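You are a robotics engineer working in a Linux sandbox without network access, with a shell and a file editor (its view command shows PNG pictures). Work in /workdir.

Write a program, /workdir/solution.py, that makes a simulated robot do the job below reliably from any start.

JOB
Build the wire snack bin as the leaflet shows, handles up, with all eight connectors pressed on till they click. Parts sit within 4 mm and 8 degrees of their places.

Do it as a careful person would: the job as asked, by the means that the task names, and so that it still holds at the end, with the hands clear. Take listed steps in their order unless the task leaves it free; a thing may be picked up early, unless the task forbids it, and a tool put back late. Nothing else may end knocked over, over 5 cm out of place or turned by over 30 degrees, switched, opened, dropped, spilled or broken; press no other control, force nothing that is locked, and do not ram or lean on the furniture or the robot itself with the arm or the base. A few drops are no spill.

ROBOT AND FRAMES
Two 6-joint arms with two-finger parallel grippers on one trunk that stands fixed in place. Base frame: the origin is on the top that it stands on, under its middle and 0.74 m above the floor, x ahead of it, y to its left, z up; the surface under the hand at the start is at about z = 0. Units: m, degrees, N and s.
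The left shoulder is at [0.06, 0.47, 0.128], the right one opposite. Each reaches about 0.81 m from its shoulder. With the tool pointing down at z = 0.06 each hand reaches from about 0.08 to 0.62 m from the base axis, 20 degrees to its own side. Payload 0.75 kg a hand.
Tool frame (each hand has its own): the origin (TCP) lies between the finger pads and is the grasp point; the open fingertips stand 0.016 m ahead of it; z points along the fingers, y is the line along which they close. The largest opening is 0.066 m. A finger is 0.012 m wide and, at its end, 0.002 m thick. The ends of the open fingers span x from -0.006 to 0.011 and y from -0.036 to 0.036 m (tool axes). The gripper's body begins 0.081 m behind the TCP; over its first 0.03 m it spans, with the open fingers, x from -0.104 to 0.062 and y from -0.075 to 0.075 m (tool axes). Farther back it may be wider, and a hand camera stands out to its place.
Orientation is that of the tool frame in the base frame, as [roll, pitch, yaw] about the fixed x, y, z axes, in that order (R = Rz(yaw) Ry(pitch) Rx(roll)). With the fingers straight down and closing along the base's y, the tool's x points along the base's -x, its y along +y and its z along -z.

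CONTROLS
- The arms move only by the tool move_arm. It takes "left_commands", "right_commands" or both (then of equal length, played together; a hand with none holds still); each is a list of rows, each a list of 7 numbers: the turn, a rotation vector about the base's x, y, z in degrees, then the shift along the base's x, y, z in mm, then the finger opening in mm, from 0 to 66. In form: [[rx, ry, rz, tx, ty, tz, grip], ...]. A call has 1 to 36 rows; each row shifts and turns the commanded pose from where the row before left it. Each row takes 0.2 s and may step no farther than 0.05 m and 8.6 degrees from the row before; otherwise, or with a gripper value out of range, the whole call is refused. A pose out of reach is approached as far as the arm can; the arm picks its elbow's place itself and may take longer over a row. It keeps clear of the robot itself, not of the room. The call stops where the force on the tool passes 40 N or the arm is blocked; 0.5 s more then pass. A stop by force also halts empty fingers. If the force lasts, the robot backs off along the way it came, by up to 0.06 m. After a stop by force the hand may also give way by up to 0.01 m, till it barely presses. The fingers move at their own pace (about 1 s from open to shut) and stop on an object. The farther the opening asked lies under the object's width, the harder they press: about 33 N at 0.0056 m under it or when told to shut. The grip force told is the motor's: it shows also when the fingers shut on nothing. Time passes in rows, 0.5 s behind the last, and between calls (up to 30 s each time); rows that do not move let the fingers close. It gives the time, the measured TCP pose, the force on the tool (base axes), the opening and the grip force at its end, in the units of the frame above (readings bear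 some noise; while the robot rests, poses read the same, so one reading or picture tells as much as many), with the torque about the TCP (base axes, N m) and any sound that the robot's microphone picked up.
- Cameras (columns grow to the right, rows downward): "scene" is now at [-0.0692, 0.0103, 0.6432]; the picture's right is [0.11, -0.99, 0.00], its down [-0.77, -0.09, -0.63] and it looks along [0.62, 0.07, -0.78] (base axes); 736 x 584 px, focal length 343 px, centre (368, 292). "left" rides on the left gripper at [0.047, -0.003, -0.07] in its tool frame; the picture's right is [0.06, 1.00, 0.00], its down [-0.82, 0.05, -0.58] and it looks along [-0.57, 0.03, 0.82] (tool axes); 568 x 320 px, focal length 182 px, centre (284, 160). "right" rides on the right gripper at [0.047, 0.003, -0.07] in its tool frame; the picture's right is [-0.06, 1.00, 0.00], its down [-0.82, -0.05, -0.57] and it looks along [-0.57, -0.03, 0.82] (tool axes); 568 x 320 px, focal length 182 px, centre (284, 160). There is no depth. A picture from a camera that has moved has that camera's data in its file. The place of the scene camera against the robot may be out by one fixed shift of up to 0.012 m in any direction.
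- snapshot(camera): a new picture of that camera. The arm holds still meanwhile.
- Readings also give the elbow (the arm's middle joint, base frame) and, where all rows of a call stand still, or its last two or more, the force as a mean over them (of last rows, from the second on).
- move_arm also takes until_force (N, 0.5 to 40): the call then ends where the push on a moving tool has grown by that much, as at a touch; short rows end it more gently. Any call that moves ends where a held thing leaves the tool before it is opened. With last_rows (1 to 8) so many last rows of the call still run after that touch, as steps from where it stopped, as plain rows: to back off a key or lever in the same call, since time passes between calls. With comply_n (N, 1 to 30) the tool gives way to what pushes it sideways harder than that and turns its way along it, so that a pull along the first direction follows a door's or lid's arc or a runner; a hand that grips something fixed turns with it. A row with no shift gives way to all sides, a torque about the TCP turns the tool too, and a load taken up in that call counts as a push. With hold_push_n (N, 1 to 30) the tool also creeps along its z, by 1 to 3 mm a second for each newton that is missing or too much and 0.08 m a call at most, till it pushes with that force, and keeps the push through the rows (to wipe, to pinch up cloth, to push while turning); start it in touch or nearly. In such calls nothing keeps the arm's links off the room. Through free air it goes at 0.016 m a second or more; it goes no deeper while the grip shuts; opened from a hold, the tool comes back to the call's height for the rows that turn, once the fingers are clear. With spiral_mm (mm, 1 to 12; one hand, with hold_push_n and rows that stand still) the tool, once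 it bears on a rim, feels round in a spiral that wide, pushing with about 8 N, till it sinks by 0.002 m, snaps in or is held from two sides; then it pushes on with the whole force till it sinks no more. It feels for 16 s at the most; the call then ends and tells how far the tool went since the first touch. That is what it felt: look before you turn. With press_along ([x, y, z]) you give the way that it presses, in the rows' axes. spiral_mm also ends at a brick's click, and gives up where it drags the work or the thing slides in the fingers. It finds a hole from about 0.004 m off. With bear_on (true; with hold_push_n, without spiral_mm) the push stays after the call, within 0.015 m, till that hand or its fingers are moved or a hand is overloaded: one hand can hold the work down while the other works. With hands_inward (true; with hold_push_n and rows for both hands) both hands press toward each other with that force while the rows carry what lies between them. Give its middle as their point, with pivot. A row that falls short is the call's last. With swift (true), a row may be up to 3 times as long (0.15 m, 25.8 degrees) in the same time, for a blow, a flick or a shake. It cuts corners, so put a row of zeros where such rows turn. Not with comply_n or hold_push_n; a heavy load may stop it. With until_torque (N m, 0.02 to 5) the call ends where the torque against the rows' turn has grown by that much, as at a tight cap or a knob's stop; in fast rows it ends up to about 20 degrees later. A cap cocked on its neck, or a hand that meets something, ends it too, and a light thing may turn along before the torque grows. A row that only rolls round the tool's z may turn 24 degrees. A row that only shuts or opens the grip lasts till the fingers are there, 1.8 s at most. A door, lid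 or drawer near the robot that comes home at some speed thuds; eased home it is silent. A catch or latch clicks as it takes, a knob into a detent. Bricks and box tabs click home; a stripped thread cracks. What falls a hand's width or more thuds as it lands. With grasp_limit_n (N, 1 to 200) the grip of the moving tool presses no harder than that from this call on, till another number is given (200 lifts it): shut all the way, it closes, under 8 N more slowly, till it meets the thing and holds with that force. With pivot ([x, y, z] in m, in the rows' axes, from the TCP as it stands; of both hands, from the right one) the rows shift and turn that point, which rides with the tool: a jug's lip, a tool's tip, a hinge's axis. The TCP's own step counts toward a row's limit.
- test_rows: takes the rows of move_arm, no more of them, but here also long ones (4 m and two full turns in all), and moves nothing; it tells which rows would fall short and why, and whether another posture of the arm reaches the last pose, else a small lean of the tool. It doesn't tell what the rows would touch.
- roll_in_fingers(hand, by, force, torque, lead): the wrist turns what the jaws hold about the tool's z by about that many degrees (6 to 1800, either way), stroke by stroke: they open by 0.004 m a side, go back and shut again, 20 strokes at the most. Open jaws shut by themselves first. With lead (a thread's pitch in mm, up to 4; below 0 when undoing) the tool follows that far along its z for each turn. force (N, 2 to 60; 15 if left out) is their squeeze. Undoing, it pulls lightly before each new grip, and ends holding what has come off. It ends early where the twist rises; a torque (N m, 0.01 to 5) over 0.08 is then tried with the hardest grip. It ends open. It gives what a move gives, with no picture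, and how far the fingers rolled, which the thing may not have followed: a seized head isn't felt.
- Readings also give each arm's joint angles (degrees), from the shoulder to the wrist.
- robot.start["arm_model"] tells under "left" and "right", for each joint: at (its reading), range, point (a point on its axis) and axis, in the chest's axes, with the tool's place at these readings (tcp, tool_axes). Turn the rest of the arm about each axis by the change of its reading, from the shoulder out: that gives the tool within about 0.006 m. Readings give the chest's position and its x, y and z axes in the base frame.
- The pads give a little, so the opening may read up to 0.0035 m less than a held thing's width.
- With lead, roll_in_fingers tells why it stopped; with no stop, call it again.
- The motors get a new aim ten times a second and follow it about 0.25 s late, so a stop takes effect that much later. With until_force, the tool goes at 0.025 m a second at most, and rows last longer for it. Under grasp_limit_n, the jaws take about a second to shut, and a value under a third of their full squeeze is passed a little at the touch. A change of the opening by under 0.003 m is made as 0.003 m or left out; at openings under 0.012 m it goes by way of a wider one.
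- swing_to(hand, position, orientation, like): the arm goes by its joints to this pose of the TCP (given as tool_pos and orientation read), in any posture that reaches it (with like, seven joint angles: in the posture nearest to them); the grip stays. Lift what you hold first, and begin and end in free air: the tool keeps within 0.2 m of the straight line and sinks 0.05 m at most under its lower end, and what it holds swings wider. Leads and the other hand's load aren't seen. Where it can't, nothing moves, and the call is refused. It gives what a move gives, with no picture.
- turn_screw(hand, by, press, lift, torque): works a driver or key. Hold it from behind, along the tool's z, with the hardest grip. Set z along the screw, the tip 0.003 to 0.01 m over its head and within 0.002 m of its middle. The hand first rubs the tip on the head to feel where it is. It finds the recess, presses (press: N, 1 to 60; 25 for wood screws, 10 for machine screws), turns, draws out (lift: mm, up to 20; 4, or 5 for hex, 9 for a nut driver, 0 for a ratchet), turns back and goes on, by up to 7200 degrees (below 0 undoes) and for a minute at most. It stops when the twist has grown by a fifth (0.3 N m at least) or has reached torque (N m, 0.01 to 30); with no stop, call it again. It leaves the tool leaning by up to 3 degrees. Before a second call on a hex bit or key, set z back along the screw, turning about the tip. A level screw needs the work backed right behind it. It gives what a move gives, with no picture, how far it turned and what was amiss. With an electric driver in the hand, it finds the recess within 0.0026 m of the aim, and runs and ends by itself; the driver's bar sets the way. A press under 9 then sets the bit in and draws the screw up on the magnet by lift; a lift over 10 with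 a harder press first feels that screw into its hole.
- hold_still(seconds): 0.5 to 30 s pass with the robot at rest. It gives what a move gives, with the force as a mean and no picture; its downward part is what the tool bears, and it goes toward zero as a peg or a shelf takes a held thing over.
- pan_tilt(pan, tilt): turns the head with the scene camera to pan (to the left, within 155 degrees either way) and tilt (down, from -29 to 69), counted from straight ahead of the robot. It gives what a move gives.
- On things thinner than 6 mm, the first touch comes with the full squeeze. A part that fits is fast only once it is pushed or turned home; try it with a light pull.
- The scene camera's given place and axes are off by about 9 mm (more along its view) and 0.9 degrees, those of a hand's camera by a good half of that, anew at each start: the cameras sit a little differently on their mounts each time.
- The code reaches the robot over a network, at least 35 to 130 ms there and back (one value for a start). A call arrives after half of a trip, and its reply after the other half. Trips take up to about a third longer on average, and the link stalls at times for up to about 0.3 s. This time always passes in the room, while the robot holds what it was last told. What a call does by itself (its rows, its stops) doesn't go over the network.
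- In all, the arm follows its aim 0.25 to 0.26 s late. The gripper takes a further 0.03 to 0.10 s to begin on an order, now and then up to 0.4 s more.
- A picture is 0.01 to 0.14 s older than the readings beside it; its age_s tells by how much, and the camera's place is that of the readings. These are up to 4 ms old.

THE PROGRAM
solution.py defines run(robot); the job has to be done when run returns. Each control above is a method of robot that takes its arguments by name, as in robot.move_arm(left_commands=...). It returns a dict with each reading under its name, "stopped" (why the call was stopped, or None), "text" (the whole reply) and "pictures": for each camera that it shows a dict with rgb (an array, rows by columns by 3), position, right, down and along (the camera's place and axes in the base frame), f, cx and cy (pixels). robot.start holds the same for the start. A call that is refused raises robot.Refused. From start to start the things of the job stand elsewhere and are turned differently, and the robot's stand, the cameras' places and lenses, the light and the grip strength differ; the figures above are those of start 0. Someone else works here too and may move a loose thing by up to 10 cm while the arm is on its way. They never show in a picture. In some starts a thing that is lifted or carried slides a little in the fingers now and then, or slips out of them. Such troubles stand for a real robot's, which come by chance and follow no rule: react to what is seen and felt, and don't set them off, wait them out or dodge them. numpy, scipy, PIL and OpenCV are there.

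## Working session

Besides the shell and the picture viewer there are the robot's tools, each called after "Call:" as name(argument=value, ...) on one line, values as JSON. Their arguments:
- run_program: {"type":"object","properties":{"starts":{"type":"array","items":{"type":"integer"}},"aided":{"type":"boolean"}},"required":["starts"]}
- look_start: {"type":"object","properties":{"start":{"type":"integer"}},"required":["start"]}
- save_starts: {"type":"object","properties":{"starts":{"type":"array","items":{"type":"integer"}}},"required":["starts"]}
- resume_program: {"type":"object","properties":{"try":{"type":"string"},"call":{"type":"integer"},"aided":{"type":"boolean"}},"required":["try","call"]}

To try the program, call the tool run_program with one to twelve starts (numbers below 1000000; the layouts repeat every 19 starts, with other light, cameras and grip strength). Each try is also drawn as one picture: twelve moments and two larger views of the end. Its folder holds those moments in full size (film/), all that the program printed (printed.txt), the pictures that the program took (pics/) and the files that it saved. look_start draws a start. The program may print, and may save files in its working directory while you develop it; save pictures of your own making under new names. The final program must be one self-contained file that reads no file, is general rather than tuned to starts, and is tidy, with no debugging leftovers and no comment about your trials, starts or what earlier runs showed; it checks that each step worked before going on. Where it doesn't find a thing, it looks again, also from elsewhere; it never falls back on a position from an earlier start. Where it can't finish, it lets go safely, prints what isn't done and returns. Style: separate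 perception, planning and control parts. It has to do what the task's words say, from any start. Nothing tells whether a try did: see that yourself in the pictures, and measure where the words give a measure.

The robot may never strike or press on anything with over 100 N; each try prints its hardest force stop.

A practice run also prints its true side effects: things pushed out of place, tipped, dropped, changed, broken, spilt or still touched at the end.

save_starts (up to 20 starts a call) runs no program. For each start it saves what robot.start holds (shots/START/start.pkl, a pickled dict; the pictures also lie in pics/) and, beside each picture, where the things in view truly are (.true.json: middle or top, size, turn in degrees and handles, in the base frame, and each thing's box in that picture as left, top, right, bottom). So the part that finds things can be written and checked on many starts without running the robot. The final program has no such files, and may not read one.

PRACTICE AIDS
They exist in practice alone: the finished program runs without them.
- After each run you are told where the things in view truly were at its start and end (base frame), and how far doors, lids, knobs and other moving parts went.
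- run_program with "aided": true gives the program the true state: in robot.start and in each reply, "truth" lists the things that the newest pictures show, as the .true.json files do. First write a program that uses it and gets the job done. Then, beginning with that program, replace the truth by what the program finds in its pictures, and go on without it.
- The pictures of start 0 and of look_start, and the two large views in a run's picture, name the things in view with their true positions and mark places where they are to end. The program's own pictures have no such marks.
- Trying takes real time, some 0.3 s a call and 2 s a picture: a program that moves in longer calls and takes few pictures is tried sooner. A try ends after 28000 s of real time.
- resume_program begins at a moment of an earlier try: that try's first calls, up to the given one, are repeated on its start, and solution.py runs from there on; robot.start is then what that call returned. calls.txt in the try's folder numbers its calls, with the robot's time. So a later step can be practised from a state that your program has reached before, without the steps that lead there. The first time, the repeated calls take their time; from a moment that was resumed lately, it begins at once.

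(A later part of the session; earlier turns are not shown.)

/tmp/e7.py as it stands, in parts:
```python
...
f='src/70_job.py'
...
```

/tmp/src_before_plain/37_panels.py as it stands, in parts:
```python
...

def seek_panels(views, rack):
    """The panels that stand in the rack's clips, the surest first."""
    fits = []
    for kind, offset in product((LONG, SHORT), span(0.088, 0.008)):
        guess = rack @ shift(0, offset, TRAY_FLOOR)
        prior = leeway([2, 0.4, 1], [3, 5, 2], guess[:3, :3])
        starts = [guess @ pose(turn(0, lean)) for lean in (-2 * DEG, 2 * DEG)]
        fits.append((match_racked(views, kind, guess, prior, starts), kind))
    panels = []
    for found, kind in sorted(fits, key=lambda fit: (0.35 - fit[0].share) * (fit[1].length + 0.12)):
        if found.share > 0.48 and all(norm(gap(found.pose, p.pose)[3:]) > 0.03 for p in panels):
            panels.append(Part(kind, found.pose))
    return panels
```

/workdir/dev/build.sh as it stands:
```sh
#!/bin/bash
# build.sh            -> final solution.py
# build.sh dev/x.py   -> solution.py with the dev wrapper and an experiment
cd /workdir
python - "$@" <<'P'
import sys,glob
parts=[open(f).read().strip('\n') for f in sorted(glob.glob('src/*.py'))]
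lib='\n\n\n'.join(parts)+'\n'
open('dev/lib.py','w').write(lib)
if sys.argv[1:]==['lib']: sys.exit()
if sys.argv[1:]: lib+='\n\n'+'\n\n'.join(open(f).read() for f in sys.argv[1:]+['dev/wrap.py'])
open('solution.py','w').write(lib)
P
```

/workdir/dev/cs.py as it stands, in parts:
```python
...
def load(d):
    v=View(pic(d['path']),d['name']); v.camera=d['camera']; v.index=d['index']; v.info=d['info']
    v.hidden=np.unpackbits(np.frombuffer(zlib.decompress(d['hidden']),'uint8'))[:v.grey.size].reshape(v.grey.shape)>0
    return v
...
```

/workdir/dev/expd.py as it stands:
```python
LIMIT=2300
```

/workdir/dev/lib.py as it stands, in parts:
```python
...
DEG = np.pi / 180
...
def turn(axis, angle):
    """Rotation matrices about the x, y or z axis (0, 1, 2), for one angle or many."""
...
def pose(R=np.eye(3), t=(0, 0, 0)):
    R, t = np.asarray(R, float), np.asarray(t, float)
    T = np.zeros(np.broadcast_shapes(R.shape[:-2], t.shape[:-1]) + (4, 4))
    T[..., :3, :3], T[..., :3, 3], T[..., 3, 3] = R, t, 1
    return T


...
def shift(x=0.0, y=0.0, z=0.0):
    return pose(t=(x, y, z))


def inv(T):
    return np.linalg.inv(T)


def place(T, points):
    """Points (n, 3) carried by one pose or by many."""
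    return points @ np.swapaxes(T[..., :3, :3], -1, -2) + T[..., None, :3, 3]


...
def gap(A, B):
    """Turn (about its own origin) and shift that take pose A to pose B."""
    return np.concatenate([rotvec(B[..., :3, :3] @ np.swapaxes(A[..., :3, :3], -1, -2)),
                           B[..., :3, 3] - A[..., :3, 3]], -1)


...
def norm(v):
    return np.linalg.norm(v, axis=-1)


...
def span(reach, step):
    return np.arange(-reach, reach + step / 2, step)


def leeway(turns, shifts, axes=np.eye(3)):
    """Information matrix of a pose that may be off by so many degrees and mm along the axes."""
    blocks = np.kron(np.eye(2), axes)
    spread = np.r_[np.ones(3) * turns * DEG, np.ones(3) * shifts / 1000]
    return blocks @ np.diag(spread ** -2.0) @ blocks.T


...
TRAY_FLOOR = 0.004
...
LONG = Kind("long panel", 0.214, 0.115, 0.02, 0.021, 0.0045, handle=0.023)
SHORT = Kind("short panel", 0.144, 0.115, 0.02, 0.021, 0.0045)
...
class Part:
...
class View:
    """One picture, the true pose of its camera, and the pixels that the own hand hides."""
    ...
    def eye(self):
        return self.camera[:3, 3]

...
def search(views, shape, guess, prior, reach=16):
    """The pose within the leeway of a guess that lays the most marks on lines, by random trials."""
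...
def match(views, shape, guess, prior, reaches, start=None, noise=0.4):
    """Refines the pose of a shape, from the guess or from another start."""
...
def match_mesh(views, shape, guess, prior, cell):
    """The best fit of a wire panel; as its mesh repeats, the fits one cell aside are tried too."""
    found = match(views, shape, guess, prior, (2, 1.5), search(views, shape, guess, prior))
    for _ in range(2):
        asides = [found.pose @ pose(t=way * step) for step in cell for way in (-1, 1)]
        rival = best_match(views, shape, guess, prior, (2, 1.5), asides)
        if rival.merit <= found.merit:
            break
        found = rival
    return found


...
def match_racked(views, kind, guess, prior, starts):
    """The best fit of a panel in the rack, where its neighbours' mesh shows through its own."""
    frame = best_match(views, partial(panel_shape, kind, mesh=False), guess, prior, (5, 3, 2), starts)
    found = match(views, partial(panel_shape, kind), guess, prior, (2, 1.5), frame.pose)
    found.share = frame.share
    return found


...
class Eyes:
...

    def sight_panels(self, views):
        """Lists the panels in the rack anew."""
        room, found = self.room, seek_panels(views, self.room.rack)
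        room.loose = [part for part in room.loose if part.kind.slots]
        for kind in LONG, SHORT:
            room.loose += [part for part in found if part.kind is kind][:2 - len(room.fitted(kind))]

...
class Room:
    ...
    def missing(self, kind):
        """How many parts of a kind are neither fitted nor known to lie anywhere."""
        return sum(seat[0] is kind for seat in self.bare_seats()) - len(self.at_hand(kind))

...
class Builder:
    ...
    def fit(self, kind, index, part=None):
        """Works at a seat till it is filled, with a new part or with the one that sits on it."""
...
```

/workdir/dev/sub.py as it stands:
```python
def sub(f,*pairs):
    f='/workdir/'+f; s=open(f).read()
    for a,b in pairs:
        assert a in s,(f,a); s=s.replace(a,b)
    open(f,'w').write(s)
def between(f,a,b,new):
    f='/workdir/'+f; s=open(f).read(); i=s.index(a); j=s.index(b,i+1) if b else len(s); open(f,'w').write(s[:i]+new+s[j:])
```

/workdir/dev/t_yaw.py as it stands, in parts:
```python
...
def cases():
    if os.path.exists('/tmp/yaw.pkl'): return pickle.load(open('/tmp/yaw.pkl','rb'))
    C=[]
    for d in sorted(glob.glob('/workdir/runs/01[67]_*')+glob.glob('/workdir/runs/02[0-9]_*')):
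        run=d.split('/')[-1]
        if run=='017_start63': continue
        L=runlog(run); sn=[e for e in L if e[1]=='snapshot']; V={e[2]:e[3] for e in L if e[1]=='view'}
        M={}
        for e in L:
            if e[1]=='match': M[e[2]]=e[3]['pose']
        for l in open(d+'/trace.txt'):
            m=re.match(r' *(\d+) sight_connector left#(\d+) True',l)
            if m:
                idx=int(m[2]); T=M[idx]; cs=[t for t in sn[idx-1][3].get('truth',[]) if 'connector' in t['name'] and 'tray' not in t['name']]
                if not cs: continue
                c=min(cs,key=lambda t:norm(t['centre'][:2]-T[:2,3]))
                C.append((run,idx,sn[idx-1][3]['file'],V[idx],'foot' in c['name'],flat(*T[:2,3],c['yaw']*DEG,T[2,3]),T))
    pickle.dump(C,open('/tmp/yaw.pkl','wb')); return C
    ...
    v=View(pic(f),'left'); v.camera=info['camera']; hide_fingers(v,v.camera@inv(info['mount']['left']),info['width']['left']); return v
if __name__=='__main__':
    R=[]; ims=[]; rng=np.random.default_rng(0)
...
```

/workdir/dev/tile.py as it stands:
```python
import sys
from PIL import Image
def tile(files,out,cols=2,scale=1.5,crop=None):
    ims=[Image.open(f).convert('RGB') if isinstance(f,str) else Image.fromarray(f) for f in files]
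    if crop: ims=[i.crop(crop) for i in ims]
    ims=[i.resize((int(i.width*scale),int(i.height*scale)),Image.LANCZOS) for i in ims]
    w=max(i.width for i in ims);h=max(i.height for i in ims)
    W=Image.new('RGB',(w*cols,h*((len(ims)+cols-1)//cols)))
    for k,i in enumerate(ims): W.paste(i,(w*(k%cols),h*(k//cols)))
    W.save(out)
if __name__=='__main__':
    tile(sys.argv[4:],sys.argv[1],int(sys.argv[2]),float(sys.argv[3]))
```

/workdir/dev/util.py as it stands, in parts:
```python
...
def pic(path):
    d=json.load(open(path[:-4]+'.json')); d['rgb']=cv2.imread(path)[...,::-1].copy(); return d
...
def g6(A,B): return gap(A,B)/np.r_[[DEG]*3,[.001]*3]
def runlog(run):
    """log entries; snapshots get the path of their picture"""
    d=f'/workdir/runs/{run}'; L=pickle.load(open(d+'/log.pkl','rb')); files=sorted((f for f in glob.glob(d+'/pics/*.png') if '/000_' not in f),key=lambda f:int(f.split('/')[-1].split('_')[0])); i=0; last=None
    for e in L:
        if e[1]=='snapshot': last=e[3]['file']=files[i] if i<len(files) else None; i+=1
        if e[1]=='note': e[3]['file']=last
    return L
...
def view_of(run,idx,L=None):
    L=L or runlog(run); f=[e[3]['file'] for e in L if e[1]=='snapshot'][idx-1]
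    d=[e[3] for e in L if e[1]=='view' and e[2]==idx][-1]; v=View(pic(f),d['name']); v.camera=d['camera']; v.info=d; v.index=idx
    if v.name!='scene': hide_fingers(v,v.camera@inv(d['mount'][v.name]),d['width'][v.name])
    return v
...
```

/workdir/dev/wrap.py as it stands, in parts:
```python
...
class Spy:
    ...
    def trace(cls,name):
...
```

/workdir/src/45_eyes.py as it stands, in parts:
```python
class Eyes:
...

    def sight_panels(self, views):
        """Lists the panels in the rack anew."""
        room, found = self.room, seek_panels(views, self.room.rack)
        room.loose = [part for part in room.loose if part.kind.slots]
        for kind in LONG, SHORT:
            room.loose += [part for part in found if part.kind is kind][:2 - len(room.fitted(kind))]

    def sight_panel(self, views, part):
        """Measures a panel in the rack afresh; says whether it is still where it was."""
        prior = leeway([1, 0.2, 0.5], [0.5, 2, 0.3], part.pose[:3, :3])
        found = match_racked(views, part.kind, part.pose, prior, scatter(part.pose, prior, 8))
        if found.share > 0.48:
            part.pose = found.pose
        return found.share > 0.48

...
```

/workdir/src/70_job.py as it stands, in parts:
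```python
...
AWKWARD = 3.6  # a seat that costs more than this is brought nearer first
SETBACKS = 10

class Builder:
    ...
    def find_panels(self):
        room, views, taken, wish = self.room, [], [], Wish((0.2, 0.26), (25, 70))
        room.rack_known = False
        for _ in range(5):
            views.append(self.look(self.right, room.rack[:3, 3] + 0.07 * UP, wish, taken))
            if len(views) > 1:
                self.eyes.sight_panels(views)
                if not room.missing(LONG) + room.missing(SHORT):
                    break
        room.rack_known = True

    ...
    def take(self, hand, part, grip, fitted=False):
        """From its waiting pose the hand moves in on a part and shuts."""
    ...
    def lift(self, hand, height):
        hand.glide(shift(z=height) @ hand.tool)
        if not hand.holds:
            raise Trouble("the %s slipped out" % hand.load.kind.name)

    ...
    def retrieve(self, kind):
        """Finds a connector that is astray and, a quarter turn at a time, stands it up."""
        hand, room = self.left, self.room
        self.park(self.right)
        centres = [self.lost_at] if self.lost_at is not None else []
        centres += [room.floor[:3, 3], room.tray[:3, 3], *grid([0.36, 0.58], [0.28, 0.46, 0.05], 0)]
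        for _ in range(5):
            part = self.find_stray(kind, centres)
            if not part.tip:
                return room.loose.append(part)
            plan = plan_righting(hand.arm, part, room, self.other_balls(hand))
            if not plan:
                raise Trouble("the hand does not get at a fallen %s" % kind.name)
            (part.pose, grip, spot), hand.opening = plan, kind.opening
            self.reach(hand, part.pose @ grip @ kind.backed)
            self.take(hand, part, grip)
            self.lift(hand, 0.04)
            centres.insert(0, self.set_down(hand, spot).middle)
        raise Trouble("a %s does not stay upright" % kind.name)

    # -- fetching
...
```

View /tmp/o.png

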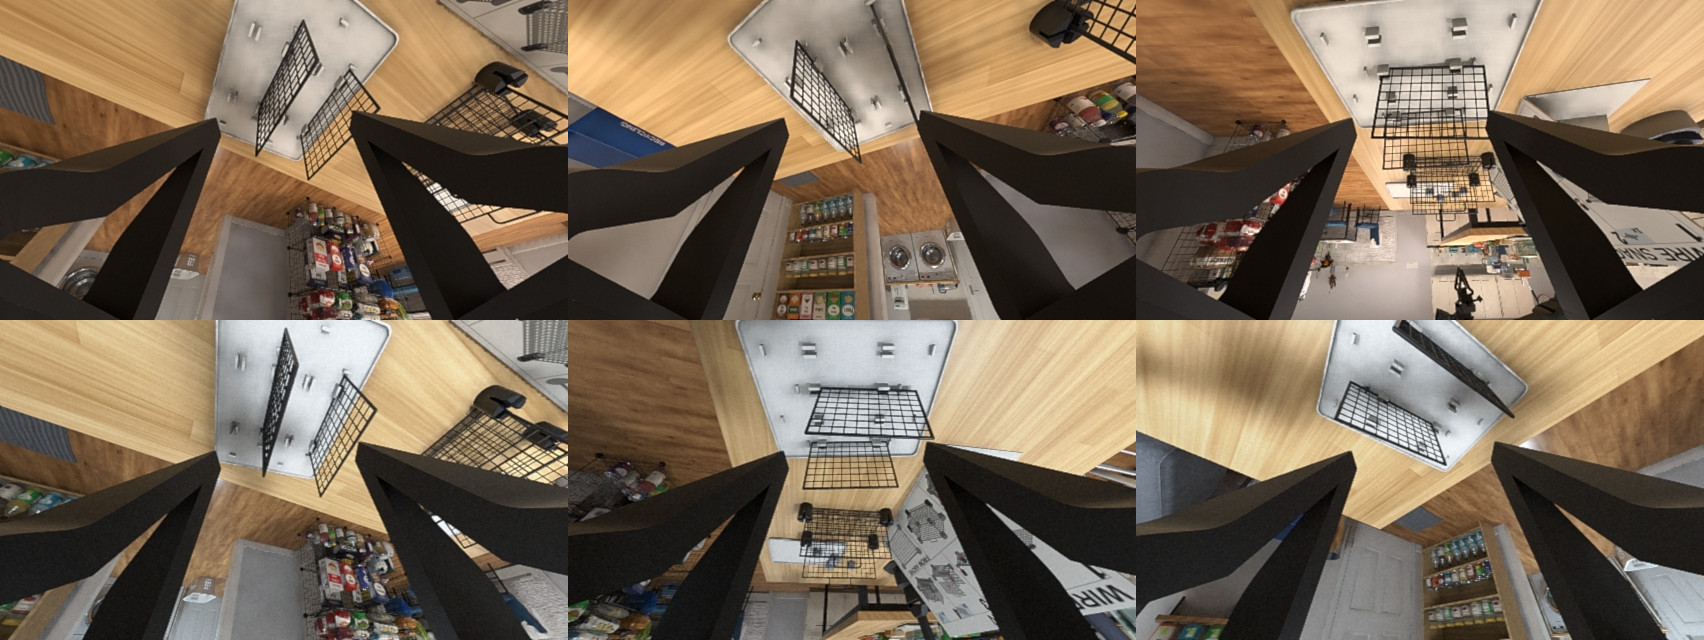

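```bash
cd /workdir; cat > /tmp/c9.py <<'E'
from util import *
import re,os
def cases():
    if os.path.exists('/tmp/rack.pkl'): return pickle.load(open('/tmp/rack.pkl','rb'))
    C=[]
    for d in sorted(glob.glob('/workdir/runs/020_*')):
        run=d.split('/')[-1]; L=runlog(run); sn=[e for e in L if e[1]=='snapshot']; T=open(d+'/trace.txt').read().split('\n')
        cks=sorted(glob.glob(d+'/ck_*'),key=lambda f:int(f.split('_')[-1][:-4]))
        for i,l in enumerate(T):
            m=re.match(r'(\d+) find_panels',l)
            if m:
                a=int(m[1]); b=int([re.match(r' *(\d+)',x)[1] for x in T[i+1:i+6] if 'sight_panels' in x][-1])
                idx=[k+1 for k,e in enumerate(sn) if a<e[0]<=b]
                room=pickle.load(open([f for f in cks if int(f.split('_')[-1][:-4])>=b][0],'rb')).room
                tr={}
                for k in idx:
                    for t in sn[k-1][3]['truth']:
                        if 'wire panel' in t['name'] and abs(place(inv(room.rack),np.array([t['centre']]))[0,:2]).max()<.1: tr[tuple(np.round(t['centre'],2))]=t
                V=[view_of(run,k,L) for k in idx]
                C.append((run,a,[(sn[k-1][3]['file'],v.camera,v.hidden) for k,v in zip(idx,V)],room.rack,list(tr.values())))
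    pickle.dump(C,open('/tmp/rack.pkl','wb')); return C
def mk(f,cam,hid):
    v=View(pic(f),'right'); v.camera=cam; v.hidden=hid; return v
def wide(views,rack):
    fits=[]
    for kind, offset in product((LONG, SHORT), span(0.088, 0.008)):
        guess = rack @ shift(0, offset, TRAY_FLOOR+.003)
        prior = leeway([3, 3, 1.5], [12, 4, 3], guess[:3, :3])
        s=search(views,partial(panel_shape,kind,mesh=False),guess,prior,24)
        fits.append((match_racked(views, kind, guess, prior, [s]), kind))
    return fits
def pick(fits):
    panels=[]
    for found, kind in sorted(fits, key=lambda fit: (0.35 - fit[0].share) * (fit[1].length + 0.12)):
        if found.share > 0.3 and all(norm(gap(found.pose, p.pose)[3:]) > 0.03 for p,_ in panels): panels.append((Part(kind, found.pose),found.share))
    return panels
if __name__=='__main__':
  for run,a,vs,rack,tr in cases()[int(sys.argv[1])::2]:
    V=[mk(*v) for v in vs][:3]; t0=time.time(); o=[]
    for p,s in pick(wide(V,rack)):
        c=(p.pose@shift(z=(p.kind.height+p.kind.handle)/2))[:3,3]; t=min(tr,key=lambda t:norm(t['centre']-c)); g=g6(np.eye(4),inv(rack)@p.pose)
        o.append('%s%s %.2f e%.0f (%.0f° x%.0f)'%(p.kind.name[0],t['name'][0],s,norm(t['centre']-c)*1000,g[1],g[3]))
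    print(run[-2:],a,len(V),len(tr),' | '.join(o),'%.0fs'%(time.time()-t0),flush=True)
E
dev/py -c "
import sys; sys.path.insert(0,'/tmp'); import c9; print(len(c9.cases()))"; export OMP_NUM_THREADS=1 OPENBLAS_NUM_THREADS=1; dev/py /tmp/c9.py 0 & dev/py /tmp/c9.py 1; wait
```

```text
21
63 30 2 4 ll 0.85 e2 (0° x1) | ss 0.77 e2 (0° x2) | ll 0.67 e2 (-0° x2) | ss 0.58 e2 (-0° x2) | ls 0.50 e38 (-0° x-33) | sl 0.46 e29 (0° x33) | ls 0.43 e38 (0° x-33) 2s
63 58 2 4 ll 0.83 e2 (0° x0) | ss 0.78 e2 (0° x1) | ll 0.66 e3 (0° x1) | ss 0.58 e2 (0° x1) | ls 0.44 e39 (0° x-34) | ls 0.43 e39 (-0° x-34) 2s
63 124 2 4 ll 0.86 e2 (0° x1) | ss 0.79 e2 (0° x2) | ll 0.67 e2 (0° x1) | ss 0.57 e2 (0° x1) | ls 0.45 e38 (-0° x-34) 2s
80 31 2 4 ll 0.82 e3 (-0° x2) | ll 0.79 e3 (0° x1) | ss 0.81 e2 (0° x1) | ss 0.76 e3 (0° x1) | ls 0.62 e36 (0° x-34) | sl 0.62 e37 (1° x36) | ls 0.50 e37 (0° x-34) | ls 0.49 e34 (2° x30) 2s
82 30 2 4 ll 0.89 e4 (0° x1) | ll 0.66 e4 (0° x1) | ss 0.74 e5 (-0° x2) | ss 0.65 e4 (0° x1) | ls 0.51 e38 (-0° x-33) | ls 0.42 e39 (0° x-34) | sl 0.34 e29 (0° x27) 2s
81 41 2 4 ll 0.73 e6 (-0° x2) | ll 0.62 e13 (-2° x-10) | ss 0.63 e7 (-0° x3) | ss 0.59 e6 (-2° x6) | ls 0.49 e25 (3° x-28) | ll 0.48 e38 (4° x29) | ss 0.31 e27 (-0° x-19) 2s
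83 30 2 4 ll 0.87 e2 (0° x-0) | ss 0.79 e3 (0° x0) | ss 0.65 e3 (0° x0) | ll 0.58 e3 (0° x0) | ls 0.47 e36 (-0° x-35) | sl 0.42 e34 (0° x32) 2s
83 264 3 2 ss 0.81 e3 (0° x1) | ss 0.66 e2 (5° x-17) | ls 0.50 e35 (0° x-34) | ls 0.38 e38 (5° x17) 3s
83 332 2 1 ss 0.86 e2 (5° x-18) | ls 0.37 e41 (6° x18) 2s
84 31 2 4 ll 0.85 e5 (0° x2) | ss 0.84 e5 (0° x1) | ll 0.64 e6 (0° x2) | ss 0.67 e6 (0° x2) | ls 0.44 e41 (1° x-34) | ls 0.39 e56 (-1° x-46) 2s
85 30 2 4 ll 0.85 e2 (-0° x1) | ll 0.69 e2 (-0° x1) | ss 0.78 e2 (0° x0) | ss 0.64 e2 (-0° x1) | ls 0.42 e38 (-0° x-34) | sl 0.39 e28 (2° x-27) 2s
86 30 2 4 ss 0.85 e1 (-0° x1) | ll 0.72 e10 (1° x7) | ll 0.71 e1 (0° x1) | ss 0.65 e1 (-0° x2) | ls 0.40 e38 (2° x-36) 2s
87 31 2 4 ll 0.81 e5 (0° x1) | ll 0.70 e5 (0° x1) | ss 0.76 e5 (0° x1) | ss 0.72 e4 (0° x1) | sl 0.53 e36 (0° x-34) | ls 0.46 e36 (0° x-34) 2s
87 58 2 4 ll 0.83 e5 (-0° x2) | ll 0.71 e5 (0° x1) | ss 0.77 e5 (0° x1) | ss 0.76 e5 (0° x1) | ls 0.48 e36 (0° x-34) | ls 0.47 e37 (0° x36) 2s
87 85 2 4 ll 0.82 e5 (0° x2) | ss 0.79 e5 (0° x1) | ss 0.78 e5 (0° x2) | ll 0.67 e5 (0° x2) | sl 0.54 e36 (-0° x-33) | ls 0.47 e36 (-0° x-33) 2s
87 110 2 4 ll 0.80 e5 (0° x2) | ll 0.67 e5 (0° x1) | ss 0.74 e5 (0° x1) | ss 0.73 e5 (0° x1) | ls 0.44 e36 (-0° x-34) 2s
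87 365 3 2 ss 0.88 e5 (0° x2) | ss 0.87 e5 (5° x-27) | ls 0.66 e37 (0° x-33) | ls 0.49 e38 (5° x8) 3s
87 436 3 1 ss 0.86 e5 (5° x-28) | ls 0.50 e39 (5° x7) 3s
88 34 2 4 ll 0.93 e3 (1° x-1) | ss 0.71 e2 (0° x-1) | ll 0.61 e36 (-1° x36) | ls 0.59 e44 (-3° x-39) | ss 0.62 e1 (-1° x0) | ll 0.54 e2 (0° x-1) | ls 0.35 e34 (-1° x-32) | sl 0.33 e37 (-0° x35) 2s
89 30 3 4 ll 0.83 e11 (-0° x1) | ss 0.76 e11 (0° x-1) | ss 0.64 e11 (0° x-0) | ls 0.55 e39 (0° x-37) | ll 0.54 e10 (0° x-1) | ls 0.32 e41 (-0° x-35) 3s
91 31 2 4 ll 0.84 e3 (0° x-0) | ll 0.83 e3 (0° x0) | ss 0.92 e4 (0° x0) | ss 0.73 e4 (0° x0) | sl 0.70 e33 (-0° x34) | ls 0.63 e39 (0° x-35) | ls 0.55 e38 (0° x-35) | ll 0.34 e37 (-0° x36) 2s
```

```bash
cd /workdir; cat > /tmp/d1.py <<'E'
from sub import *
between('src/37_panels.py','def seek_panels(',None,'''def rack_fits(views, kind, guess, askew):
    """Fits of a panel that stands in the rack near a guess and, if asked, of one that stands askew."""
    prior = leeway([2, 0.4, 1], [3, 5, 2], guess[:3, :3])
    leaning = [guess @ pose(turn(0, lean)) for lean in (-2 * DEG, 2 * DEG)]
    yield match_racked(views, kind, guess, prior, leaning)
    if askew:
        guess, prior = guess @ shift(z=0.003), leeway([3, 3, 1.5], [12, 4, 3], guess[:3, :3])
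        start = search(views, partial(panel_shape, kind, mesh=False), guess, prior, 24)
        found = match_racked(views, kind, guess, prior, [start])
        found.share -= 0.12  # the wider search lays more marks on lines by chance
        yield found


def seek_panels(views, rack, kinds, askew):
    """The panels of these kinds that stand in the rack's clips, the surest first."""
    fits = [(found, kind) for kind, offset in product(kinds, span(0.088, 0.008))
            for found in rack_fits(views, kind, rack @ shift(0, offset, TRAY_FLOOR), askew)]
    panels = []
    for found, kind in sorted(fits, key=lambda fit: (0.35 - fit[0].share) * (fit[1].length + 0.12)):
        if found.share > 0.48 and all(abs((inv(p.pose) @ found.pose)[1, 3]) > 0.03 for p in panels):
            panels.append(Part(kind, found.pose))
    return panels
''')
between('src/45_eyes.py','    def sight_panels(','    def sight_panel(','''    def sight_panels(self, views, askew):
        """Lists the panels in the rack anew."""
        room = self.room
        room.loose = [part for part in room.loose if part.kind.slots]
        for part in seek_panels(views, room.rack, list(filter(room.missing, (LONG, SHORT))), askew):
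            if room.missing(part.kind):
                room.loose.append(part)

''')
sub('src/70_job.py',
('''        room.rack_known = False
''','''        askew, room.rack_known = room.rack_known, False  # a panel may have dropped back since
'''),
('self.eyes.sight_panels(views)','self.eyes.sight_panels(views, askew)'),
('''        self.take(hand, part, grip)
        room.loose.remove(part)
        self.lift(hand, 0.04)
''','''        self.take(hand, part, grip)
        unseen = room.missing(LONG) + room.missing(SHORT)
        room.loose.remove(part)
        self.lift(hand, 0.15 if unseen else 0.04)
'''),
('SETBACKS = 10','SETBACKS = 14'))
E
dev/py /tmp/d1.py; dev/build.sh lib; cat > /tmp/d2.py <<'E'
import sys; sys.path.insert(0,'/tmp')
from c9 import *
for run,a,vs,rack,tr in cases()[int(sys.argv[1])::2]:
  for askew,n in (False,2),(True,2),(True,3):
    if n>len(vs): continue
    V=[mk(*v) for v in vs][:n]; t0=time.time(); o=[]; bad=False
    kinds=[k for k in(LONG,SHORT) if any(t['name'][0]==k.name[0] for t in tr)]
    P=seek_panels(V,rack,kinds,askew)
    for p in P:
        c=(p.pose@shift(z=(p.kind.height+p.kind.handle)/2))[:3,3]; t=min(tr,key=lambda t:norm(t['centre']-c)); g=g6(np.eye(4),inv(rack)@p.pose); bad|=norm(t['centre']-c)>.012 or abs(g[1])>1.5
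        o.append('%s%s e%.0f (%.0f° x%.0f)'%(p.kind.name[0],t['name'][0],norm(t['centre']-c)*1000,g[1],g[3]))
    if bad or len(P)!=len(tr): print(run[-2:],a,askew,len(V),len(tr),' | '.join(o),'%.0fs'%(time.time()-t0),flush=True)
E
export OMP_NUM_THREADS=1 OPENBLAS_NUM_THREADS=1; dev/py /tmp/d2.py 0 & dev/py /tmp/d2.py 1; wait
```

```text
83 264 False 2 2 ss e2 (0° x1) 1s
83 264 True 2 2 ss e2 (0° x1) | ss e2 (4° x-17) 2s
83 264 True 3 2 ss e3 (0° x1) | ss e2 (5° x-17) 3s
83 332 True 2 1 ss e2 (5° x-18) 2s
87 365 False 2 2 ss e5 (0° x2) 1s
87 365 True 2 2 ss e5 (0° x2) | ss e5 (5° x-27) 2s
87 436 False 2 1  1s
87 365 True 3 2 ss e5 (0° x2) | ss e5 (5° x-27) 3s
87 436 True 2 1 ss e5 (5° x-28) 2s
87 436 True 3 1 ss e5 (5° x-28) 3s
89 30 False 2 4 ll e11 (0° x1) | ss e11 (0° x-1) | ss e11 (-0° x1) 2s
89 30 True 2 4 ll e11 (0° x1) | ss e11 (0° x-1) | ss e11 (-0° x1) 4s
```

```bash
cd /workdir; rm -rf src_bak_021; cp -r src src_bak_021; dev/build.sh dev/expd.py; python -c "import solution"
```

```text
(no output)
```

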